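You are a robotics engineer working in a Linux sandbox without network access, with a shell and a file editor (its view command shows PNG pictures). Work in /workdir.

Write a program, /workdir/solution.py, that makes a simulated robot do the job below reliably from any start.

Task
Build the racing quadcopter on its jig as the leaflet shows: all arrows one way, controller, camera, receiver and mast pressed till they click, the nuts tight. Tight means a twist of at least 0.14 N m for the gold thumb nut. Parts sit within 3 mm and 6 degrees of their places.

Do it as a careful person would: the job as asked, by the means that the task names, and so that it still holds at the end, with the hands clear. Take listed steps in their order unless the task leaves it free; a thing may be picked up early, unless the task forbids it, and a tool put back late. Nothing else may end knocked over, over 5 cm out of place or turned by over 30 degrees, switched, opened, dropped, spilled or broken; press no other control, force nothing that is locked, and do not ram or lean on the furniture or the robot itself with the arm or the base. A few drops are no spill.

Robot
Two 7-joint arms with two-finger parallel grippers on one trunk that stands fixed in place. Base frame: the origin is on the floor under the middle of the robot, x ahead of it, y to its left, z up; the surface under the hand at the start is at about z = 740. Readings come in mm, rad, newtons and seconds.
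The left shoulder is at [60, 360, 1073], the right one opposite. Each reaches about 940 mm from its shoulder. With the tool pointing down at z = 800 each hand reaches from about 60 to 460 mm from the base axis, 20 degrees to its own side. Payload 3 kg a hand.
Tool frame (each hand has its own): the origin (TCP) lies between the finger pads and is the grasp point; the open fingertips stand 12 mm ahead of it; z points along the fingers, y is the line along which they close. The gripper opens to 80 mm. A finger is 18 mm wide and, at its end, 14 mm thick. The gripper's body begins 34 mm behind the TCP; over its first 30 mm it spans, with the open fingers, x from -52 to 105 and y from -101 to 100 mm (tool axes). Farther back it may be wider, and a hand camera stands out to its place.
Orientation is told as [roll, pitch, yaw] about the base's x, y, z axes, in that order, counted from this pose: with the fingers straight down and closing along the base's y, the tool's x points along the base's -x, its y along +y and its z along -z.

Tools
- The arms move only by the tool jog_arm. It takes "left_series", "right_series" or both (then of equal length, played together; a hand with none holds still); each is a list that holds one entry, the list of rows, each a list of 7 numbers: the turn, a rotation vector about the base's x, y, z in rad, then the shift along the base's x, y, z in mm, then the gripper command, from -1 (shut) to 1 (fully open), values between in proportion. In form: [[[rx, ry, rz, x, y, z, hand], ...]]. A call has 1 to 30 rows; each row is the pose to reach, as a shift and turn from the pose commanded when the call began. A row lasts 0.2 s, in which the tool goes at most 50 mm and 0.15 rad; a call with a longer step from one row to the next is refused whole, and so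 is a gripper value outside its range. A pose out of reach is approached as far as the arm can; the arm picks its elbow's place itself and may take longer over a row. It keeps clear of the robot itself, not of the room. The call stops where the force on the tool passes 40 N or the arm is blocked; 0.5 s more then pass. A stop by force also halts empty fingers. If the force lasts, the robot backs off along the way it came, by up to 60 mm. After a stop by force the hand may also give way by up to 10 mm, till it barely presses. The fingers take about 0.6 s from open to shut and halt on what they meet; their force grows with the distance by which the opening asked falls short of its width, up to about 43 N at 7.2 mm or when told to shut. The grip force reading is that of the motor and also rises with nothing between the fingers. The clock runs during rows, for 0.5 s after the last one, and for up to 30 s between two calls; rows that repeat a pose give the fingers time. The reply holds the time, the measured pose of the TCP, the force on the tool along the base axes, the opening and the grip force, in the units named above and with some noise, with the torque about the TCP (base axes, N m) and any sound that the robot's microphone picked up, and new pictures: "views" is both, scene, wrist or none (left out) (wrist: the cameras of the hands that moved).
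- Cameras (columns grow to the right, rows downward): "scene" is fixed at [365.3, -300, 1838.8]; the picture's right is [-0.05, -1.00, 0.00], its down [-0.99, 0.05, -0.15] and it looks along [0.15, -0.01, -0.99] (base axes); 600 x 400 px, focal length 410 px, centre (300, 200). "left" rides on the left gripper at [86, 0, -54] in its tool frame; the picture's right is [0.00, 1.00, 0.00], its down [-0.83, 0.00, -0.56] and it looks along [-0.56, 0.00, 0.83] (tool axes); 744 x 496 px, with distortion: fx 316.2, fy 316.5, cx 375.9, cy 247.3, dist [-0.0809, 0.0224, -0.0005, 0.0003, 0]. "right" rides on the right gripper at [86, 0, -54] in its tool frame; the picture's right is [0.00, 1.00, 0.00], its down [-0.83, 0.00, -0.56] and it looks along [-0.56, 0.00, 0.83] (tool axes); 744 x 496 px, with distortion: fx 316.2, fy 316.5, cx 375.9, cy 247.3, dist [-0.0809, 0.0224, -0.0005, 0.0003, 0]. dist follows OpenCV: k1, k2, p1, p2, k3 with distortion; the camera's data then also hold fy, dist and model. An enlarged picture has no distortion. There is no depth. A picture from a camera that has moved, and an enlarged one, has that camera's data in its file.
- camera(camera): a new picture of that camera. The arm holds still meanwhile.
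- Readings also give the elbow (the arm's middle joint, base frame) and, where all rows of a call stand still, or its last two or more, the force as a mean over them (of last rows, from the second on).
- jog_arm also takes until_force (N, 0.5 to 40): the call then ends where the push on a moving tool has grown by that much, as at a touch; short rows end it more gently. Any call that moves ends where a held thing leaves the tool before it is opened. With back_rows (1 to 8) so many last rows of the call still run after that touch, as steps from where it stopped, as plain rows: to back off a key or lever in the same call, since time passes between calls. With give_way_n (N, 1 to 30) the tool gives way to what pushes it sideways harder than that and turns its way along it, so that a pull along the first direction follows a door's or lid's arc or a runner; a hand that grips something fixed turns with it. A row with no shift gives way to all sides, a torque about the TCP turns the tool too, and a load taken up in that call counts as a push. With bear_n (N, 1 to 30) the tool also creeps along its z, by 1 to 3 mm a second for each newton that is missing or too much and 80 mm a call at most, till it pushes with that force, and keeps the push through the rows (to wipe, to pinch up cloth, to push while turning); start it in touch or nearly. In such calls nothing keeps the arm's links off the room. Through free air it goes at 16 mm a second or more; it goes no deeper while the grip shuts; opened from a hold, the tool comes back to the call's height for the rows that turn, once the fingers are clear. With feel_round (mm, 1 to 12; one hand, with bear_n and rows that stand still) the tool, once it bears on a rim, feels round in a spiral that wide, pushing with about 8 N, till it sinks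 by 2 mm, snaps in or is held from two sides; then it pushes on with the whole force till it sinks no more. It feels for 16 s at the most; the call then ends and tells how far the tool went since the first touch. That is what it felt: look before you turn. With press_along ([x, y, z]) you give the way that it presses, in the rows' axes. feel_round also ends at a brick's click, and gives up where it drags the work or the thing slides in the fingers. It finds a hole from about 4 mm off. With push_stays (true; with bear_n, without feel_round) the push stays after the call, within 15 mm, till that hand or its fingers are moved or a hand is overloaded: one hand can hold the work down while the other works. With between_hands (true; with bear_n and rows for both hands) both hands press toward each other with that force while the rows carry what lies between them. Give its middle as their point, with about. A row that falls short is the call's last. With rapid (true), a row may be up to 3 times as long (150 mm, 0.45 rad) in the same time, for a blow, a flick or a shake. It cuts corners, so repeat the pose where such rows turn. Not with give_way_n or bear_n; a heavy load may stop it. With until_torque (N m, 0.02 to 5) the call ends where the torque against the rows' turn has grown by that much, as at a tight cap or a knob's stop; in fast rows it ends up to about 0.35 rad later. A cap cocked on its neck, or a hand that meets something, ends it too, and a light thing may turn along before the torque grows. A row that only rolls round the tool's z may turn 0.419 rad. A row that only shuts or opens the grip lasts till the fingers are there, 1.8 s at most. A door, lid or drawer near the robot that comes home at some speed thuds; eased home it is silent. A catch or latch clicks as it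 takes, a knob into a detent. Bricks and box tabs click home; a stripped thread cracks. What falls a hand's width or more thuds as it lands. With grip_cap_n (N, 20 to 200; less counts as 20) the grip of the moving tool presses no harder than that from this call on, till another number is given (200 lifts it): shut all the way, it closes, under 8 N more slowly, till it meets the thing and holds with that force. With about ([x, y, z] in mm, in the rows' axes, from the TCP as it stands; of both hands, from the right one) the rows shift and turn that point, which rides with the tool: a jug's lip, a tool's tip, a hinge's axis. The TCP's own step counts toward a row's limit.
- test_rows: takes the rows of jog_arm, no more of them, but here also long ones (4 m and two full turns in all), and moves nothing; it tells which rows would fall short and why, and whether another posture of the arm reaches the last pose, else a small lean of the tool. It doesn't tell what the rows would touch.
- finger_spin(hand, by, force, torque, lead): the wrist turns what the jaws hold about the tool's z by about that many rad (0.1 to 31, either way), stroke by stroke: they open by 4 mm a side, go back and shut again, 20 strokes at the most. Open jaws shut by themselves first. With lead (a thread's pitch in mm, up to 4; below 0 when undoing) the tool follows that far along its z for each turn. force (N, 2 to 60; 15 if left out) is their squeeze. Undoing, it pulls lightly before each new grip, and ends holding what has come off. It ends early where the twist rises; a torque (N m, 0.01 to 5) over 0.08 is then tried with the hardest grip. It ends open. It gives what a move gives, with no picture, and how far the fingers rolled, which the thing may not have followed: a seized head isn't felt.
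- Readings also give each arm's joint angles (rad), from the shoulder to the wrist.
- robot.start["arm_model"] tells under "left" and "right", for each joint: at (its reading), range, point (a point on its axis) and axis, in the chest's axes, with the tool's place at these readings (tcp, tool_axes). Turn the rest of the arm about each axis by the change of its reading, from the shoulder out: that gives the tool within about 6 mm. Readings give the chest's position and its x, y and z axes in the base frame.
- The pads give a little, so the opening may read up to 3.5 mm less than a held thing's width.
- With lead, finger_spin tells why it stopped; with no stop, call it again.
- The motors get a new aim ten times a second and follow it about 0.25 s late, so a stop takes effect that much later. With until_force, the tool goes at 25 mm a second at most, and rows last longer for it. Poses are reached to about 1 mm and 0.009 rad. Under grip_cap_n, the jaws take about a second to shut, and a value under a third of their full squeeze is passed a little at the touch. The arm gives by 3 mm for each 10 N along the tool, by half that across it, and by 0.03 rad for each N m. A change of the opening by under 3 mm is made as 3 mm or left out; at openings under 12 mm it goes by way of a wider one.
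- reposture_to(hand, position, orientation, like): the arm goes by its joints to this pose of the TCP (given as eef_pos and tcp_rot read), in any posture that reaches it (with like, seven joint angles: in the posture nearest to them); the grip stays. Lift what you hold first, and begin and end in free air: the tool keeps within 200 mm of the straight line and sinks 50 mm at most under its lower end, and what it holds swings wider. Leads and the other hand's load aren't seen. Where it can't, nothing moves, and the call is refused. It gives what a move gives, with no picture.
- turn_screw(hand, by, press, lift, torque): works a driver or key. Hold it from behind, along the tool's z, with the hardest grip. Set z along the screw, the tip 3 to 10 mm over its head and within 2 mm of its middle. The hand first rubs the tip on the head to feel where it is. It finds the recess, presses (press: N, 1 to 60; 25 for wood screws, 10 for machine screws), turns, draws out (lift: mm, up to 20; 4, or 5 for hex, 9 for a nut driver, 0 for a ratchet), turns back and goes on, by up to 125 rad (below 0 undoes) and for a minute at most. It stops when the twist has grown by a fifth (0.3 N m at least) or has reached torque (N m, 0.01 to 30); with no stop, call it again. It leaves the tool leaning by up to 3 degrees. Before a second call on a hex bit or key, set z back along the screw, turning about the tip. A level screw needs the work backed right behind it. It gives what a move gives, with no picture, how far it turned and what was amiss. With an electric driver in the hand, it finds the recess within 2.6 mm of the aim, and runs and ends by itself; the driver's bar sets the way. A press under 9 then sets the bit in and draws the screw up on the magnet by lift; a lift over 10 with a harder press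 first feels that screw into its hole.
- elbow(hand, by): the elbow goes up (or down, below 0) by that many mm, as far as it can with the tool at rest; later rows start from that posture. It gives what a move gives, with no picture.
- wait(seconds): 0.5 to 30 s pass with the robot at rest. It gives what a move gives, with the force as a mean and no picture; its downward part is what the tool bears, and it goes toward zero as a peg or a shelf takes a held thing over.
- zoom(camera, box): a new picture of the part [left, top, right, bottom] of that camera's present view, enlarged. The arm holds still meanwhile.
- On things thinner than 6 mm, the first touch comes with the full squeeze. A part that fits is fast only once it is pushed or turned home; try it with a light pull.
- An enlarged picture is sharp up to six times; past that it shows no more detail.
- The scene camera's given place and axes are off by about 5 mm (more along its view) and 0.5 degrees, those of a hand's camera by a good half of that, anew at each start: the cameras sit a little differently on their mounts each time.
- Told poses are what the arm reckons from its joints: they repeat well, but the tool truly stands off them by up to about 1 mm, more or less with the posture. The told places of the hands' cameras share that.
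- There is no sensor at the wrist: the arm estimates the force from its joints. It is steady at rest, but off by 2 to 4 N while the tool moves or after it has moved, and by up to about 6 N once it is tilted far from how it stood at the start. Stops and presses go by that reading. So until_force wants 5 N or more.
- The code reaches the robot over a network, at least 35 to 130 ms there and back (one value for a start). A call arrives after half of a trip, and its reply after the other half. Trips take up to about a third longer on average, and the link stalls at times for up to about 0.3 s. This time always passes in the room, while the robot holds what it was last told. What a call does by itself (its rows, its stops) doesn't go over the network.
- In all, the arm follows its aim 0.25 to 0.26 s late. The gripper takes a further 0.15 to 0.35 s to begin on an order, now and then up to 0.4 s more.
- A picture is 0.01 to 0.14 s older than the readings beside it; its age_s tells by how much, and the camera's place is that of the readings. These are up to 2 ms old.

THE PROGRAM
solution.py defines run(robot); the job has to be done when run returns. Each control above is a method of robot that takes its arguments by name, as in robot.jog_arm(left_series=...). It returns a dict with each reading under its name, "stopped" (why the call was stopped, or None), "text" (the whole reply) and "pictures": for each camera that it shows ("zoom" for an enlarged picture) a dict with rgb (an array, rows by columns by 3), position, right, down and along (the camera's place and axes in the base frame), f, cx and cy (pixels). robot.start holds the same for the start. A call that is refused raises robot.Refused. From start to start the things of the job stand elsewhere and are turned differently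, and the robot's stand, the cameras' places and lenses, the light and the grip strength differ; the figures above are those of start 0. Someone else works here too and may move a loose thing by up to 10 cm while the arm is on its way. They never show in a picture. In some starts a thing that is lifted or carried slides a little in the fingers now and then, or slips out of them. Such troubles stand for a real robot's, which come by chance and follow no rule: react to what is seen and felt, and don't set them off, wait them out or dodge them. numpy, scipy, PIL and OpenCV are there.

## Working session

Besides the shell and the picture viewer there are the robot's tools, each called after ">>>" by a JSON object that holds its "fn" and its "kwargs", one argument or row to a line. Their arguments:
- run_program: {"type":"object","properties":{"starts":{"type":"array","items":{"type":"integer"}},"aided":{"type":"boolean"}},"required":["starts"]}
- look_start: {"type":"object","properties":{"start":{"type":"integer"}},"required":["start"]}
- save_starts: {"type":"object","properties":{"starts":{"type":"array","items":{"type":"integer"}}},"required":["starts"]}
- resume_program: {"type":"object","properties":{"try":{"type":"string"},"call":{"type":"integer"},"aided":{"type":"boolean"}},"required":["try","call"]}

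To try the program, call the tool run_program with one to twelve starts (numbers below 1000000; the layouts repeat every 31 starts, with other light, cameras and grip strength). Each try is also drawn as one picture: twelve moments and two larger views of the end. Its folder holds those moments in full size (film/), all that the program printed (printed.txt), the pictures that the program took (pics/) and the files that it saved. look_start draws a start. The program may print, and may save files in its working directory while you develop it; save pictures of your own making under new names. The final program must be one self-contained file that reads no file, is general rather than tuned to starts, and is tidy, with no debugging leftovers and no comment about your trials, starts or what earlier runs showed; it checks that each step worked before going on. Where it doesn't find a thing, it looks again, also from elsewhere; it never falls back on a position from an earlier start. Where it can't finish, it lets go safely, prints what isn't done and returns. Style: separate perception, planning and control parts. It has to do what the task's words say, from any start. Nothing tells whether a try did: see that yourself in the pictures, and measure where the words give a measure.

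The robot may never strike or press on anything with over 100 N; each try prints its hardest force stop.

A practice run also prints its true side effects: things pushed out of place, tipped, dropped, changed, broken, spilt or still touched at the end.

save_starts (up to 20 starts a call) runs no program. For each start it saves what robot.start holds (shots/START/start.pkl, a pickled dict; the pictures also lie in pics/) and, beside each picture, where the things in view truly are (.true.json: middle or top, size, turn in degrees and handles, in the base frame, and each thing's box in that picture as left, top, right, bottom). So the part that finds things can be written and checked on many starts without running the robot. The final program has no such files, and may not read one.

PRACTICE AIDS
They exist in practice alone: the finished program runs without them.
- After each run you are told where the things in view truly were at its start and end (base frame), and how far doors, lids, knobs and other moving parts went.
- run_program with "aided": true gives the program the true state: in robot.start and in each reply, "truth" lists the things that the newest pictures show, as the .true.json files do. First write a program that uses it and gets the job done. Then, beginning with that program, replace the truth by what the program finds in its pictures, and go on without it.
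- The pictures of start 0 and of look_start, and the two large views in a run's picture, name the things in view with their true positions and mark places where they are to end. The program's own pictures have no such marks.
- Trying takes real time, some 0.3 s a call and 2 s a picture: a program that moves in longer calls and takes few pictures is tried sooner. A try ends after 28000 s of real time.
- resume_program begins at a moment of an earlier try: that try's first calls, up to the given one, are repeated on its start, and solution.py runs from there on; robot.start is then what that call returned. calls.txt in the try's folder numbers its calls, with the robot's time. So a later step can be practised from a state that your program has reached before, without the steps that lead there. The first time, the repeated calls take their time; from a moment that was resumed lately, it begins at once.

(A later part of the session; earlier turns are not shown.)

```bash
cd /workdir; cat src/e_detect.py
```

```text
# =====================================================================================
# Perception, part 2: finding things by their colours and edges
# =====================================================================================

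HUES = {"red": (-20, 10, 0.45, 2), "orange": (11, 28, 0.36, 2), "wood": (27, 43, 0.26, 0.6),
        "yellow": (32, 62, 0.58, 2), "green": (105, 170, 0.3, 2), "blue": (200, 245, 0.4, 2),
        "purple": (250, 325, 0.2, 2)}  # the range of hue and of saturation, where the table counts as neutral
COLOURS = list(HUES) + ["black", "white", "grey"]
KEY_COLOURS = {"bottom plate": ("black",), "top plate": ("black",), "deck plate": ("orange", "black")}
QUARTER_TURNS = [turn(z=k * np.pi / 2) for k in (1, 2, 3)]
TWINS = {  # the turns, in a thing's own frame, after which its outline is much the same
    "jig": [turn(z=np.pi)], "camera": [shift(z=24) @ turn(x=np.pi)],
    **dict.fromkeys(("bottom plate", "deck plate", "top plate"), [shift(5) @ turn(z=np.pi)]),
    **dict.fromkeys(("power board", "controller", "receiver"), QUARTER_TURNS)}
Found = namedtuple("Found", "kind pose score")


def ramp(values, low, high):
    return np.clip((values - low) / (high - low), 0, 1)


def table_colour(pictures):
    """The colour that the table has for one camera: the commonest of the pale, even ones."""
    pixels = np.vstack([cv2.resize(rgb, None, fx=0.125, fy=0.125, interpolation=cv2.INTER_AREA)[:42].reshape(-1, 3)
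                        for rgb in pictures]).astype(float) + 1
    tints = np.log(pixels[:, [0, 2]] / pixels[:, [1]])
    pale = (norm(tints) < 0.4) & (pixels[:, 1] > 0.5 * np.median(pixels[:, 1]))
    pixels, tints = pixels[pale], tints[pale]
    trials = tints[::max(1, len(tints) // 200)]
    support = (norm(tints[None] - trials[:, None]) < 0.03).sum(1) * np.exp(3 * (trials[:, 1] - trials[:, 0]))
    return np.median(pixels[norm(tints - trials[support.argmax()]) < 0.04], axis=0)


def colour_maps(view):
    """For each of the colours, how well each pixel agrees with it, from 0 to 255."""
    if "colours" not in view.cache:
        balanced = cv2.GaussianBlur(view.rgb.astype(np.float32), (0, 0), 0.6) / view.neutral.astype(np.float32)
        hue, saturation, value = cv2.split(cv2.cvtColor(balanced, cv2.COLOR_RGB2HSV))
        hue = np.where(hue > 335, hue - 360, hue)
        small, pale = (cv2.resize(a, None, fx=0.125, fy=0.125, interpolation=cv2.INTER_AREA) for a in (value, saturation))
        light = np.ones_like(small)
        for blur in (9, 5):
            table = ((pale < 0.13) & (small > 0.6 * light) & (small < 1.3 * light)).astype(np.float32)
            total, count = (cv2.GaussianBlur(a, (0, 0), blur) for a in (small * table, table))
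            light = (total + 0.05 * light) / (count + 0.05)
        value = value / cv2.resize(light, value.shape[::-1])
        tinted = ramp(value * saturation, 0.08, 0.2)
        saturation = saturation + 0.5 * ramp(value, 1.5, 1.9) * ramp(hue, 40, 45) * ramp(saturation, 0.2, 0.3)  # gleams
        maps = [ramp(hue, low - 3, low + 2) * ramp(hue, high + 3, high - 2) * ramp(saturation, least - 0.08, least + 0.06)
                * ramp(saturation, most + 0.06, most - 0.06) * tinted for low, high, least, most in HUES.values()]
        neutral = ramp(saturation, 0.26, 0.16)
        black, white = ramp(value, 0.68, 0.5) * ramp(value * saturation, 0.42, 0.28), ramp(value, 1.12, 1.35) * neutral
        maps += [black, white, neutral * (1 - black) * (1 - white)]
        view.cache["colours"] = (255 * np.array(maps)).astype(np.uint8)
    return view.cache["colours"]


class Pattern:
    """Points of a thing that lies in one of its rests, with the colours that should and should not show there."""

    def __init__(self, kind, rest):
        self.kind, self.shape, self.rest = kind, SHAPES[kind], rest
        pitch = max(0.5, self.shape.radius / 150)
        first, top, owner, foot = self.shape.relief(rest, pitch)
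        names = np.array([COLOURS.index(colour) if colour else -2 for colour in self.shape.colours] + [-1])
        labels = names[owner].astype(np.int32)
        for colour, mark in self.shape.marks if rest[2, 2] > 0.9 else []:
            corners = np.round(apply(rest, mark)[:, 1::-1] / pitch - first[::-1]).astype(np.int32)
            cv2.fillPoly(labels, [corners], COLOURS.index(colour) if colour else -2)
        random = np.random.default_rng(0)
        areas = {label: (labels == label).sum() * pitch ** 2 for label in np.unique(labels) if label >= 0}
        self.main = max(areas, key=areas.get)
        self.area = areas[self.main]
        groups = []
        for label, area in areas.items():
            depth = distance_transform_edt(labels == label) * pitch
            least = min(max(1.5, pitch), 0.55 * depth.max())
            cells = random.permutation(np.argwhere(depth >= least))[:16]
            if label == self.main:
                inside = distance_transform_edt(owner >= 0) * pitch
                cells = np.vstack([cells, random.permutation(np.argwhere((depth >= least) & (inside < least + 2.5)))[:26]])
            high, low = top[tuple(cells.T)], foot[tuple(cells.T)]
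            sunk = random.random(len(cells)) * (high - low) * (len(areas) == 1)
            groups.append((np.c_[(cells + first) * pitch, high - sunk], label, True, area ** 0.3))
        if COLOURS[self.main] != "grey":
            padded = np.pad(owner < 0, 16, constant_values=True)
            gap, nearest = distance_transform_edt(padded, return_indices=True)
            cells = random.permutation(np.argwhere(np.abs(gap * pitch - max(4.5, 3 * pitch)) < pitch))[:36]
            beside = tuple(nearest[:, cells[:, 0], cells[:, 1]] - 16)
            groups.append((np.c_[(cells - 16 + first) * pitch, (top[beside] + foot[beside]) / 2], self.main, False,
                           self.area ** 0.3))
        self.points = apply(inverse(rest), np.vstack([group[0] for group in groups]))
        member = np.repeat(np.arange(len(groups)), [len(group[0]) for group in groups])
        self.colours, self.wanted, powers = (np.array([group[k] for group in groups]) for k in (1, 2, 3))
        self.colours, self.wanted, self.powers = self.colours[member], self.wanted[member], powers / powers.sum()
        self.groups = (member[:, None] == np.arange(len(groups))).astype(np.float32)
        keys = [COLOURS.index(name) for name in KEY_COLOURS.get(kind, ())]
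        self.keys = {key: areas[key] for key in keys if key in areas} or {self.main: self.area}

    def scores(self, poses, views):
        """How well the colours agree with the pictures, for each of many poses."""
        points = placed(poses, self.points)
        total, count = np.zeros((2,) + points.shape[:2], np.float32)
        for view in views:
            rows, columns, shown = view.cells(points)
            total += colour_maps(view)[self.colours, rows, columns] * shown
            count += shown
        agree = np.where(self.wanted, total / 255, count - total / 255)
        doubt = 0.08 * self.groups.sum(0)
        shares = (agree @ self.groups + 0.3 * doubt) / (count @ self.groups + doubt)
        return np.exp(np.log(0.05 + 0.95 * shares) @ self.powers)

    def guesses(self, view, level, random, within):
        """For each patch of a key colour in the picture, the pose on that level that suits it best."""
        guesses = []
        for key, area in self.keys.items():
            patches = ((colour_maps(view)[key] > 110) & view.unhidden()).astype(np.uint8)
            count, labels, stats, middles = cv2.connectedComponentsWithStats(patches)
            anchors = apply(self.rest, self.points[(self.colours == key) & self.wanted])
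            for index in range(1, count):
                left, top, width, height, size = stats[index]
                place = view.on_level(middles[index], level)[0] if size > 5 else None
                size = size / view.scale(place) ** 2 / area if size > 5 and within(place) else 0
                if not 0.12 < size < 25:
                    continue
                pixels = np.argwhere(labels[top:top + height, left:left + width] == index)[:, ::-1] + [left, top]
                trials = int((120 + 14 * min(self.shape.radius, 130)) * np.clip(size, 0.7, 3))
                anchor = anchors[random.integers(len(anchors), size=trials)]
                spins = Rotation.from_rotvec(random.uniform(-np.pi, np.pi, (trials, 1)) * UP)
                poses = np.tile(np.eye(4), (trials, 1, 1))
                poses[:, :3, :3] = spins.as_matrix()
                poses[:, :3, 3] = view.on_level(pixels[random.integers(len(pixels), size=trials)],
                                                level + anchor[:, 2]) - spins.apply(anchor)
                poses = poses @ self.rest
                scores = self.scores(poses, [view])
                for _ in range(1 + (size > 1.5) + (size > 3)):
                    best = scores.argmax()
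                    guesses.append((scores[best], poses[best], view))
                    scores = scores * (norm((poses - poses[best])[:, :3] @ np.r_[self.shape.middle, 1]) > self.shape.radius)
        return guesses


@functools.cache
def patterns(kind):
    return [Pattern(kind, rest) for rest in rests(kind)]


def climb(pattern, pose, views, spreads, random, rounds=6, trials=130):
    """Improves a rough pose by rounds of random steps; spreads holds typical steps. None if the colours are wrong."""
    shape, best = pattern.shape, 0.0
    for number in range(rounds):
        steps = random.standard_normal((trials, len(spreads))) @ spreads
        steps[0] = 0
        poses = stepped(shape, pose, steps)
        scores = pattern.scores(poses, views)
        if number == 2:
            if best < 0.45:
                return None
            edge_scores = edge_scorer(shape, pose, views, 110)
        if number >= 2:
            scores = scores * (0.25 + edge_scores(poses, 2.5 if number < rounds - 2 else 1.3))
        order = np.argsort(-scores)[:trials // 8]
        pose, best = poses[order[0]], scores[order[0]]
        spreads = np.vstack([(steps[order] - steps[order].mean(0)) / np.sqrt(len(order)) * 0.9, 0.45 * spreads])
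    return pose


def judge(pattern, pose, views):
    """From 0 to 1, how well colours and edges together bear out that the thing lies there."""
    edges = edge_scorer(pattern.shape, pose, views, 220)(pose[None], 0.5)[0]
    return float(pattern.scores(pose[None], views)[0] * np.sqrt(edges))


def best_views(shape, pose, views, most=4):
    """The views that show the thing largest."""
    middle = apply(pose, shape.middle)
    points = apply(pose, shape.points[::max(1, len(shape.points) // 30)])
    merits = np.array([view.sees(points).mean() ** 2 * view.scale(middle) / norm(view.eye - middle) for view in views])
    return [views[k] for k in np.argsort(-merits)[:most] if merits[k] > 0.1 * merits.max()]


def arrow_match(shape, pose, views):
    """From 0 to 1, how well the pictures agree with the thing's arrow near where this pose puts it; None if none shows it."""
    mark = shape.marks[0][1]
    middle, length = (mark.min(0) + mark.max(0)) / 2, np.ptp(mark[:, 0])
    points = middle + grid((0.7 * length, length / 12), (0.5 * length, length / 12), 0, 0, 0, 0)[:, :3]
    inside = np.array([cv2.pointPolygonTest(mark[:, :2].astype(np.float32), point[:2], False) > 0 for point in points])
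    points = apply(pose, points + grid((4, 1), (1, 1), 0, 0, 0, 0)[:, None, :3])
    expected, matches = unit(inside - inside.mean()), []
    for view in views:
        rows, columns, shown = view.cells(points)
        tones = view.tones(0.8)[rows, columns]
        if shown.mean() > 0.9:
            tones = (tones - tones[shown].mean(0)) * shown[..., None]
            matches.append(norm(expected @ tones) / (norm(tones.reshape(len(tones), -1)) + 0.2))
    return np.mean(matches, axis=0).max() if matches else None


def right_way_round(pattern, pose, views, spreads, reaches):
    """Of this pose and those that the thing's outline can hardly tell from it, the right one."""
    shape = pattern.shape
    twins = [pose @ twin for twin in TWINS.get(pattern.kind, [])]
    if twins and shape.marks and shape.marks[0][0] and pose[2, 2] > 0.5:
        best = int(np.argmax([arrow_match(shape, pose, views) or 0.7] + [arrow_match(shape, twin, views) or 0.35 for twin in twins]))
        return refine(shape, twins[best - 1], views, spreads, (3,) + reaches, 200).pose if best else pose
    twins = [refine(shape, twin, views, spreads, reaches, 200).pose for twin in twins if abs(twin - pose)[2, 2] < 0.5]
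    return max([pose] + twins, key=lambda candidate: judge(pattern, candidate, views)) if twins else pose


def pin_down(pattern, pose, source, views, level, random, loose=True):
    """From a guess in one view to the best fit in all of them: flat on the level, or raised and tilted if loose."""
    shape, best = pattern.shape, Found(pattern.kind, pose, 0.0)
    views = best_views(shape, pose, views)
    ray = source.eye - apply(pose, shape.middle)
    wide, tilt, reaches = 1.5 + shape.radius / 25, 0.12 if shape.radius > 50 else 0.03, (2.5, 1.5, 1)
    for raised in (0, 1) if loose else (0,):
        if not views or (best.score > 0.7 and shape.radius < 50):
            break
        spreads = np.diag([wide, wide, 0, raised * tilt, raised * tilt, 0.04 + 2.5 / shape.radius])
        spreads[2, :3] = raised * 7 * ray / ray[2]
        rough = climb(pattern, moved(pose, 0.8 * spreads[2]), views, spreads, random, rounds=6 + 3 * raised)
        if rough is None or not -5 < apply(rough, shape.corners)[:, 2].min() - level < 75:
            continue
        bounds = [2, 2, 2, tilt, tilt, 0.1] if raised else [2, 2, 0.3, 0.002, 0.002, 0.1]
        fit = refine(shape, rough, views, bounds, reaches, 200).pose
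        fit = right_way_round(pattern, fit, views, bounds, reaches)
        score = judge(pattern, fit, views)
        if score > best.score + 0.015:
            best = Found(pattern.kind, fit, score)
    return best


def overlap(kind, pose, other_kind, other_pose):
    """Whether two things in these poses would take up much of the same room."""
    pair = sorted([(SHAPES[kind], pose), (SHAPES[other_kind], other_pose)], key=lambda entry: entry[0].radius)
    (small, small_pose), (large, large_pose) = pair
    if norm(apply(small_pose, small.middle) - apply(large_pose, large.middle)) > small.radius + large.radius:
        return False
    if kind == other_kind and norm((apply(pose, small.middle) - apply(other_pose, small.middle))[:2]) < 8:
        return True
    back = inverse(large_pose) @ small_pose
    if other_kind in KIT and small.radius > 0.7 * large.radius and norm(apply(back, small.middle) - large.middle) < min(small.radius * 0.6, 16):
        return True
    gaps = large.gaps(apply(back, small.points[::max(1, len(small.points) // 60)]))
    near = np.mean(gaps < (2 if kind in KIT and other_kind in KIT else -1.5))
    return near > (0.3 if small.radius > 0.6 * large.radius else 0.6)


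def find(kind, count, views, level, known, poses, within, random):
    """Up to so many things of a kind, best first, that are none of the known ones. poses picks the rests to try."""
    shape = SHAPES[kind]
    guesses = [(score, pose, view, pattern) for pattern in patterns(kind)[poses] for view in views
               for score, pose, view in pattern.guesses(view, level, random, within) if score > 0.4]
    guesses.sort(key=lambda guess: -guess[0])
    found, tried = [], []
    for score, pose, view, pattern in guesses:
        middle = apply(pose, shape.middle)
        repeats = sum(other is pattern and norm(middle - place) < 8 + shape.radius / 3 for other, place in tried)
        sure = [entry for entry in found if entry.score > 0.6]
        if len(tried) > 8 + 6 * count or (len(sure) >= count and score < 0.7):
            break
        if (repeats >= 1 + (not any(overlap(kind, pose, kind, entry.pose) for entry in sure))
                or not within(middle) or any(overlap(kind, pose, t.kind, t.pose) for t in known if t.kind in KIT)):
            continue
        tried.append((pattern, middle))
        found.append(pin_down(pattern, pose, view, views, level, random))
        middle, foot = apply(found[-1].pose, shape.middle), apply(found[-1].pose, shape.corners)[:, 2].min()
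        sunk = max(thing.heights(middle[None], 0)[0] for thing in known if thing.kind not in KIT) - foot
        if 3 < sunk < 25 and shape.radius < 45:
            ray = view.eye - middle
            found[-1] = pin_down(pattern, shift(*ray * sunk / ray[2]) @ found[-1].pose, view, views, foot + sunk, random)
    chosen = []
    for entry in sorted(found, key=lambda entry: -entry.score):
        if not any(overlap(kind, entry.pose, other.kind, other.pose) for other in chosen + list(known)):
            chosen.append(entry)
    return chosen[:count]


def find_wooden(kind, views, level, centre, known=()):
    """A wooden fixture within some 500 mm of the centre: its outline is laid over a plan of where wood shows."""
    shape, pattern, pitch = SHAPES[kind], patterns(kind)[0], 4.0
    places = np.stack(np.mgrid[-450:450:pitch, -600:600:pitch], -1) + centre[:2]
    total, count = np.zeros((2,) + places.shape[:2], np.float32)
    for view in views:
        rows, columns, shown = view.cells(np.dstack([places, np.full(places.shape[:2], level + 6)]))
        total += shown * colour_maps(view)[pattern.main, rows, columns] / 255
        count += shown
    plan = (2 * total - count) / np.maximum(count, 1)
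    for thing in known:
        plan[thing.heights(places, 0) > 0] = -0.5
    half = int(shape.radius / pitch) + 5
    first, _, owner, _ = shape.relief(shift(half * pitch, half * pitch), pitch)
    wood, body = np.zeros((2, 2 * half + 1, 2 * half + 1), np.float32)
    for layer, cells in ((wood, np.array(shape.colours + [None])[owner] == "wood"), (body, owner >= 0)):
        layer[tuple((np.argwhere(cells) + first).T)] = 1
    ring = cv2.dilate(body, np.ones((7, 7), np.uint8)) - wood
    stencil, peaks = 0.6 * wood / wood.sum() - 0.4 * ring / ring.sum(), []
    for yaw in np.arange(0, 180, 2.0):
        turned = cv2.warpAffine(stencil, cv2.getRotationMatrix2D((half, half), yaw, 1), stencil.shape)
        match = cv2.filter2D(plan, -1, turned, borderType=cv2.BORDER_CONSTANT)
        peaks.append((match.max(), *places[np.unravel_index(match.argmax(), match.shape)], yaw * DEG))
    _, x, y, yaw = max(peaks)
    pose, bounds = flat(x, y, level, yaw), [2, 2, 0.3, 0.002, 0.002, 0.02]
    views = best_views(shape, pose, views)
    if not views:
        return Found(kind, pose, 0.0)
    pose = best_step(shape, pose, views, grid((8, 2), (8, 2), 0, 0, 0, (0.05, 0.0125)), 1.5)[0]
    pose = right_way_round(pattern, refine(shape, pose, views, bounds, (3, 2, 1.5), 300).pose, views, bounds, (2, 1.5))
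    return Found(kind, pose, max(peaks)[0])


def slid_home(entry, views, way, extent):
    """A long thing that shows only in part, slid along that way of its own until its ends fit too."""
    pattern = patterns(entry.kind)[0]
    steps = np.outer(np.arange(-extent, extent, 1.5), np.r_[entry.pose[:3, :3] @ way, 0, 0, 0])
    poses = stepped(pattern.shape, entry.pose, steps)
    corners = pattern.shape.solids[0].corners
    side = corners[corners @ way == (corners @ way).max()]
    spots = np.random.default_rng(0).dirichlet(np.ones(len(side)), 40) @ side * [1, 1, 0.4]
    spots = np.vstack([spots, spots - 2 * np.outer(spots @ way, way)])
    outward, scores = np.sign(spots @ way)[:, None] * way * 3.5, np.zeros(len(poses))
    for view in views:
        (rows, columns, shown), (far_rows, far_columns, far_shown) = (
            view.cells(placed(poses, spots + sign * outward)) for sign in (-1, 1))
        colour = colour_maps(view)[pattern.main]
        scores += (shown * far_shown * (colour[rows, columns] / 255 - colour[far_rows, far_columns] / 255)).sum(1)
    scores = np.maximum(scores, 1) * pattern.scores(poses, views) ** 2
    pose = refine(pattern.shape, poses[scores.argmax()], views, [2, 2, 0.3, 0.002, 0.002, 0.02], (3, 2, 1.5), 300).pose
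    return Found(entry.kind, pose, judge(pattern, pose, views))


def find_leaflets(views, jig):
    """The leaflets, which stand behind the jig and face the robot."""
    pattern, random, found = patterns("leaflet")[0], np.random.default_rng(0), []
    behind = flat(*jig[:3, 3] + [220, 200, 0], wrap(2 * yaw_of(jig) + np.pi) / 2)
    poses = stepped(pattern.shape, behind, grid((100, 7), (800, 9), 0, 0, 0, (0.05, 0.05)))
    scores = np.concatenate([pattern.scores(part, views) for part in np.array_split(poses, 20)])
    for _ in range(2):
        best = pin_down(pattern, poses[scores.argmax()], views[0], views, jig[2, 3], random, False)
        found.append(max(best, slid_home(best, views, np.array(ACROSS), 260), key=lambda entry: entry.score))
        scores = scores * (np.abs(poses[:, 1, 3] - found[-1].pose[1, 3]) > 420)
    return [entry for entry in found if entry.score > 0.4]


def find_table_edge(views, jig, heading):
    """The long straight edge of the table that lies that way from the jig: (outward direction, distance, score)."""
    best = (None, None, 0.0)
    for angle in heading + np.arange(-0.08, 0.081, 0.008):
        out, along = np.array([np.cos(angle), np.sin(angle), 0]), np.array([-np.sin(angle), np.cos(angle), 0])
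        offsets = np.arange(200, 720, 2.0)
        points = jig[:3, 3] + offsets[:, None, None] * out + np.arange(-500, 500, 20.0)[:, None] * along
        total, count = np.zeros((2, len(offsets)))
        for view in views:
            rows, columns, shown = view.cells(points)
            way = np.gradient(view.project(points[::16]), axis=1).repeat(16, 0)[:len(offsets)]
            direction = np.round(np.arctan2(-way[..., 0], way[..., 1]) * 8 / np.pi).astype(int) % 8
            total += (view.edge_maps(1)[direction, rows, columns] * shown).sum(1) / 255
            count += shown.sum(1)
        scores = total / (count + 12)
        if scores.max() > best[2]:
            nearest = np.argmax(scores > 0.7 * scores.max())  # the edge's underside shows as a second line beyond it
            best = out, offsets[nearest + scores[nearest:nearest + 3].argmax()] + out @ jig[:3, 3], scores.max()
    return best


def foreign_pixels(view, things):
    """Where the picture shows neither bare table nor one of the things."""
    edgy = cv2.dilate(view.edge_maps(1).max(0), np.ones((3, 3), np.uint8)) > 150
    odd = cv2.morphologyEx(((colour_maps(view)[COLOURS.index("grey")] < 128) | edgy).astype(np.uint8),
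                           cv2.MORPH_CLOSE, np.ones((7, 7), np.uint8))
    known = cv2.dilate(view.covered([(thing.shape, thing.pose) for thing in things]), np.ones((17, 17), np.uint8))
    return (odd > 0) & (known == 0)


def clutter_heights(views, things, places, level):
    """How high above the table something unknown may reach over each place; not a number where no view shows it."""
    foreign = [foreign_pixels(view, things) for view in views]
    heights, standing = np.zeros(len(places)), np.ones(len(places), bool)
    for low, high in itertools.pairwise((0, 10, 20, 35, 50, 70, 100)):
        seen, free = np.zeros((2, len(places)), bool)
        for view, pixels in zip(views, foreign):
            rows, columns, shown = view.cells(at_height(places, level + low))
            seen |= shown
            free |= shown & ~pixels[rows, columns]
        heights[~seen & (low == 0)] = np.nan
        standing &= seen & ~free
        heights[standing] = high
    return heights
```

```bash
cd /workdir; cat src/f_sense.py; cat devlog.py; cat tmp/sw.py
```

```text
# =====================================================================================
# Perception, part 3: keeping the world up to date from pictures
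# =====================================================================================

SURE = 0.53  # the score from which a thing counts as seen
WALL_GAP = 19.0  # between the table and the walls
FINGERS = Shape([(None, solid) for solid in finger_solids(FULLY_OPEN)])
SEARCH_ORDER = ("bottom plate", "top plate", "deck plate", "orange arm", "white arm", "mast", "power board",
                "controller", "receiver", "camera", "standoff", "nut")


def mount_from_fingers(view, tool):
    """A picture of the open fingers in the tool's frame, its camera set to where it truly sits."""
    view = view.within(tool)
    view.hiders, view.mask = [], None
    steps = grid((7, 0.5), (7, 0.5), (9, 1.5), 0, 0, 0)
    steps[:, :3] = steps[:, :3] @ view.camera[:3, :3].T
    rough = best_step(FINGERS, np.eye(4), [view], steps, 0.3)[0]
    fit = refine(FINGERS, rough, [view], [2, 2, 2, 0.001, 0.001, 0.001], (1, 0.6, 0.4))
    view.camera = inverse(fit.pose) @ view.camera
    return view


def calibrate(mounts, finger_views, shots, jig):
    """Refines the cameras' mounts and the jig's pose together. A shot is (number of its mount, tool pose, view)."""
    def mount(k, numbers):
        return mounts[k] @ motion(numbers[6 * k + 6:6 * k + 12])

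    sights = [(FINGERS, view, lambda numbers, k=k: inverse(mount(k, numbers))) for k, view in enumerate(finger_views)]
    sights += [(SHAPES["jig"], view, lambda numbers, k=k, tool=tool: inverse(tool @ mount(k, numbers)) @ moved(jig, numbers))
               for k, tool, view in shots]
    spreads = np.r_[3, 3, 1, 0.001, 0.001, 0.02, np.tile([1, 1, 1, 0.006, 0.006, 0.006], len(mounts))]
    numbers = align(sights, spreads, (4, 2.5, 1.5, 1, 0.6, 0.4), 400)[0]
    return [mount(k, numbers) for k in range(len(mounts))], moved(jig, numbers)


def in_work_area(world, place):
    inside = all(place @ out < distance for out, distance in world.walls)
    return inside and -450 < place[0] - world.jig.middle[0] < 420 and abs(place[1] - world.jig.middle[1]) < 560


def hidden_by(views, things):
    return [view.behind([thing.body for thing in things]) for view in views]


def find_furniture(world, views):
    """Adds the leaflets and the walls behind the table's edges."""
    world.things += [Thing("leaflet", entry.pose, 2 + 30 * (entry.score < 0.55)) for entry in find_leaflets(views, world.jig.pose)]
    views = hidden_by(views, world.things[1:])
    for heading in (-np.pi / 2, 0):
        out, distance, score = find_table_edge(views, world.jig.pose, heading)
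        if score > 0.3:
            world.walls.append((out, distance + WALL_GAP))


def find_holders(world, views):
    """Adds the rack and the peg strip, which stand beside the jig."""
    views = hidden_by(views, [thing for thing in world.things if thing is not world.jig])
    for kind in ("rack", "peg strip"):
        fixtures = [thing for thing in world.things if thing.kind in ("jig", "rack")]
        entry = find_wooden(kind, views, world.level, world.jig.middle - [0, 110, 0], fixtures)
        log("found", kind, entry.pose[:2, 3].round(), round(yaw_of(entry.pose) / DEG), round(entry.score, 2))  #dev
        if entry.score > 0.25:
            world.things.append(Thing(kind, entry.pose, 2.0))


def find_parts(world, views, kinds, fallen=False):
    """Adds those parts of these kinds that are not yet known, and notes where doubtful ones lie."""
    views = hidden_by(views, [thing for thing in world.things if thing.kind == "leaflet" or "plate" in thing.kind])
    for kind in kinds:
        usual = {"camera": 3, "standoff": 2}.get(kind, 1)
        for lying, least in [(slice(0, usual), SURE)] * 2 + [(slice(usual, None), SURE + 0.1)] * fallen:
            for entry in find(kind, world.missing(kind), views, world.level, world.things, lying,
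                              lambda place: in_work_area(world, place), world.random) if world.missing(kind) else []:
                log("found", kind, apply(entry.pose, SHAPES[kind].middle).round(), round(entry.score, 2), round(tilt_of(entry.pose) / DEG))  #dev
                if entry.score > least:
                    world.things.append(Thing(kind, entry.pose, 2.0))
                    views = hidden_by(views, world.things[-1:]) if "plate" in kind else views
                elif entry.score > 0.3:
                    world.hints.append(entry)


def find_everything(world, views):
    find_furniture(world, views)
    find_parts(world, views, SEARCH_ORDER[:3])
    find_holders(world, views)
    find_parts(world, views, SEARCH_ORDER[3:])
    find_clutter(world, views)


def find_clutter(world, views):
    pitch, first = 5.0, np.array([30, -180])
    places = (np.stack(np.mgrid[:200, :340], -1) + first) * pitch
    views = hidden_by(views, [thing for thing in world.things if thing.kind == "leaflet"])
    heights = clutter_heights(views, world.things, places.reshape(-1, 2), world.level).reshape(places.shape[:2])
    heights = cv2.morphologyEx(np.nan_to_num(heights, nan=5).astype(np.float32), cv2.MORPH_OPEN, np.ones((2, 2), np.uint8))
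    world.clutter = first - 1, np.pad(cv2.dilate(heights, np.ones((3, 3), np.uint8)), 1), pitch


def laid_flat(kind, pose, level, eye):
    """The nearest pose in which the thing rests on that level, moved along the line of sight."""
    shape, rest = SHAPES[kind], rests(kind)[rest_of(kind, pose)]
    up = rest[2, :3]
    if kind in ROUND and abs(up[2]) < 0.9:
        up = np.r_[unit(pose[2, :2]) * norm(up[:2]), up[2]]
    axis, middle = np.cross(pose[:3, :3] @ up, UP), apply(pose, shape.middle)
    pose = shift(*middle) @ turn(*unit(axis) * np.arcsin(min(norm(axis), 1))) @ shift(*-middle) @ pose
    ray = middle - eye
    return shift(*ray * (level - apply(pose, shape.corners)[:, 2].min()) / ray[2]) @ pose


def close_fit(world, thing, view):
    """A loose part's pose in a close picture, flat on what lies under it if that fits, and its score."""
    kind, shape, pose = thing.kind, thing.shape, thing.pose
    spins = 0 if kind in ROUND and pose[2, 2] > 0.9 else (0.11, max(0.02, 1.2 / shape.radius))
    rough = best_step(shape, pose, [view], grid((6, 1.2), (6, 1.2), 0, 0, 0, spins), 0.7)[0]
    fits = [refine(shape, start, [view], [3, 3, 2.5, 0.1, 0.1, 0.1], reaches, 300)
            for start, reaches in ((rough, (1.5, 1, 0.6, 0.4, 0.3)), (pose, (5, 3, 2, 1.2, 0.7, 0.4, 0.3)))]
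    best = max(fits, key=lambda fit: fit.score)
    under = world.heights(apply(best.pose, part_points(kind))[:, :2], 0, [
        other for other in world.others(thing) if other.low[2] < apply(best.pose, shape.corners)[:, 2].min() + 1
        and other.kind != "leaflet" and (other.kind not in KIT or thing.lies_on(other))])
    flats = [refine(shape, laid_flat(kind, best.pose, level, view.eye), [view], [2, 2, 0.15, 0.001, 0.001, 0.1],
                    (1.5, 0.8, 0.4, 0.3), 300) for level in {world.level, *np.percentile(under, (30, 80), method="nearest")}]
    flat_fit = max(flats, key=lambda fit: fit.score)
    log("  close", kind, round(best.score, 2), round(flat_fit.score, 2), round(tilt_of(best.pose) / DEG, 1))  #dev
    best = flat_fit if flat_fit.score > 0.88 * best.score else best
    pattern = patterns(kind)[rest_of(kind, best.pose)]
    pose = right_way_round(pattern, best.pose, [view], [1, 1, 0.3, 0.01, 0.01, 0.05], (1, 0.6, 0.3))
    colours = pattern.scores(pose[None], [view])[0]
    log("  colours", round(colours, 2))  #dev
    return pose, best.score * min(1.0, colours / 0.5) ** 0.5


def held_fit(view, tool, load):
    """The load with its pose in the fingers as the picture shows it, and a score. It may have slid."""
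    shape, view = load.thing.shape, view.within(tool)
    thin = 0.03 if "plate" in load.thing.kind else 0.006
    best = refine(shape, load.hold, [view], [1.0, 0.3, 0.25, thin, 0.012, 0.008], (1.5, 0.8, 0.4, 0.25, 0.2))
    slides = grid((12, 1), 0, (8, 1), 0, (0.36, max(0.03, 1 / shape.radius)), 0)
    roughs = [best_step(shape, load.hold, [view], slides, 0.5)]
    if load.pinch.axis is None and load.thing.kind not in ROUND:  # it may also have spun about the pin that is held
        pin_at, slides = shift(*load.pinch.point), grid((3, 1.5), (1.5, 1.5), (4.5, 1.5), 0, (0.15, 0.03), 0)
        roughs += [best_step(shape, load.hold @ pin_at @ turn(z=spin) @ inverse(pin_at), [view], slides, 0.5)
                   for spin in np.arange(-36, 37, 2) * DEG]
    rough = max(roughs, key=lambda entry: entry[1])[0]
    slid = refine(shape, rough, [view], [2, 0.5, 2, 0.03, 0.06, 0.02], (1.5, 1, 0.6, 0.4, 0.25, 0.2))
    log("  held", load.thing.kind, round(best.score, 2), step_between(load.hold, best.pose) * [1, 1, 1, 57, 57, 57], round(slid.score, 2), step_between(load.hold, slid.pose) * [1, 1, 1, 57, 57, 57])  #dev
    best = slid if slid.score > best.score + 0.07 else best
    return load._replace(hold=best.pose), best.score


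@functools.lru_cache(maxsize=2)
def build_shape(filled):
    """The jig with parts on the seats of these numbers, as one shape."""
    members = [(SHAPES["jig"], np.eye(4))] + [(SHAPES[SEATS[k].kind], SEATS[k].pose) for k in filled]
    return Shape([(None, apply(pose, solid.corners)) for shape, pose in members for solid in shape.solids],
                 [(None, apply(pose, mark)) for shape, pose in members for _, mark in shape.marks])


def build_fit(world, view):
    """The jig's pose as this picture shows the jig and what is built on it."""
    shape = build_shape(tuple(k for k, seat in enumerate(SEATS) if world.occupant(seat)))
    rough = best_step(shape, world.jig.pose, [view], grid((3.5, 0.5), (3.5, 0.5), 0, 0, 0, 0), 0.25, 2500)[0]
    fit = refine(shape, rough, [view], [1, 1, 0.25, 0.001, 0.001, 0.005], (0.8, 0.5, 0.3, 0.25), 2500)
    log("  build", round(fit.score, 2), step_between(world.jig.pose, fit.pose) * [1, 1, 1, 57, 57, 57])  #dev
    return fit


def is_seated(world, seat, view):
    """Whether the picture shows a part on this seat, the right way round."""
    shape = SHAPES[seat.kind]
    home = build_fit(world, view.behind([(shape, world.jig.pose @ seat.pose)])).pose @ seat.pose
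    bounds, reaches = [1.5, 1.5, 0.7, 0.02, 0.02, 0.04], (1.2, 0.7, 0.4, 0.3)
    fit = refine(shape, home, [view], bounds, (2,) + reaches)
    off = step_between(home, right_way_round(patterns(seat.kind)[0], fit.pose, [view], bounds, reaches))
    log("  seated?", seat.kind, round(fit.score, 2), off * [1, 1, 1, 57, 57, 57])  #dev
    arrow_seen = shape.marks[0][0] is None or (arrow_match(shape, fit.pose, [view]) or 0) > 0.5
    return arrow_seen and fit.score > 0.45 and norm(off[:3]) < 2.5 and norm(off[3:5 if seat.kind in ROUND else 6]) < 5 * DEG


def missed_in(views, thing, world):
    """Whether the pictures show the place of a part well, and show that it is not there."""
    tall = [other for other in world.others(thing, world.jig) if other.high[2] > thing.high[2] and other.shape.radius > 50]
    views = best_views(thing.shape, thing.pose, hidden_by(views, tall), 3)
    points = apply(thing.pose, thing.shape.points)
    if not views or max(view.sees(points).mean() for view in views) < 0.8:
        return False
    poses = stepped(thing.shape, thing.pose, grid((3, 1.5), (3, 1.5), 0, 0, 0, 0))
    return patterns(thing.kind)[rest_of(thing.kind, thing.pose)].scores(poses, views).max() < 0.55
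import pickle, time, numpy as np
class Log:
    def __init__(s): s.f=open('log.txt','w'); s.c=open('calls_log.txt','w'); s.t=0; s.n=0; s.calls=0; s.truth=None; s.t0=time.time(); s.keep=False; s.seen={}
    def __call__(s,*a):
        line=f'{s.t:6.1f} '+' '.join(map(str,a)); print(line,file=s.f,flush=True); print(line,file=s.c,flush=True)
    def say(s,*a): s(*a); print(f'{s.t:.0f}',*a)
    def call(s,hand,rows,options):
        print(f'   jog {hand.side} n={len(rows)} last={np.round(rows[-1],2)} {options}',file=s.c)
    def reply(s,hand,reply):
        s.t=reply['t']; s.truth=reply.get('truth')
        extra=[l for l in reply['text'].split('\n') if not l.startswith(('t:','left_','right_','chest')) and 'joints allow' not in l and not l.startswith('stops so far')]
        print(f'   -> {s.t:.1f} {hand.side[0]} {hand.pose[:3,3].round(2)} F{hand.force} w{hand.width} q{hand.joints[[2,6]]}',(reply['stopped'] or '').split('; the comm')[0],[e for e in extra if e and e!=reply['stopped']] or '',{k:v for k,v in reply.items() if 'allow' not in k and '_mean' not in k and not k.startswith(('stop','the ')) and k not in('stopped','text','t','pictures','truth','arm_model') and not k.startswith(('chest',)) and k.split('_',1)[-1] not in('eef_pos','tcp_rot','force','wrist_torque','width','finger_force','joint angles','elbow')} or '',file=s.c,flush=True)
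    def view(s,hand,view,picture):
        s.n+=1; w=s.world
        pickle.dump(dict(pic={k:v for k,v in picture.items() if k!='rgb'},rgb=__import__('cv2').imencode('.png',view.rgb)[1],camera=view.camera,tool=hand.pose,width=hand.width,side=hand.side,neutral=hand.neutral,t=s.t,
            things=[(t.kind,t.pose,t.doubt,bool(t.seat)) for t in w.things],level=w.level,walls=w.walls,load=hand.load and (hand.load.thing.kind,hand.load.hold)),open(f'v{s.n:03d}.pkl','wb'))
        print(f'   view {s.n}',file=s.c); print(f'   view {s.n}',file=s.f)
    def dump(s,w):
        pickle.dump(dict(things=[(t.kind,t.pose,t.doubt) for t in w.things],level=w.level,walls=w.walls,clutter=w.clutter,truth=s.truth),open('world.pkl','wb'))
import re,glob,sys,numpy as np
np.set_printoptions(suppress=True,precision=2,linewidth=200)
num=lambda s:np.array([float(x) for x in re.findall(r'-?\d+\.?\d*(?:e-?\d+)?',s)])
ok=[]
for f in sorted(sum([glob.glob(f'runs/{r}_start*/calls_log.txt') for r in sys.argv[1:]],[])):
    last={}; pend=None; lastlike={}
    for l in open(f):
        if l.rstrip().endswith('swing'):
            pend=(l.split()[1][0],num(l[l.index('last='):]))
        elif 'refused' in l and pend:
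            print(f[9:17],'REFUSED',last[pend[0]][1],last[pend[0]][2],'->',pend[1][:3],pend[1][3:]); pend=None
        elif l.startswith('   ->'):
            m=re.match(r'\s*-> (\S+) (\w) \[(.*?)\] F\[.*?\] w\S+ q\[(.*?)\](.*)',l); t,s,p,q=float(m[1]),m[2],num(m[3]),num(m[4])
            if pend and s in last:
                like=pend[1][3:]; d=q-like[[2,6]]
                if abs(d).max()>0.12 and 'held thing' not in m[5]: print(f[9:17],t,s,last[s][1],last[s][2],'->',pend[1][:3],like,'got',q,round(t-last[s][0],1),'s',m[5][:30].strip())
                else: ok.append((abs(like[6]-last[s][2][1]),abs(like[4]),like[6],like[5]))
            pend=None; last[s]=(t,p,q)
ok=np.array(ok); print(len(ok),'max dq7',np.sort(ok[:,0])[-12:],'max q5',np.sort(ok[:,1])[-12:],'q7 range',np.sort(ok[:,2])[[0,1,2,3,4,-3,-2,-1]],np.sort(ok[:,3])[:6])
```

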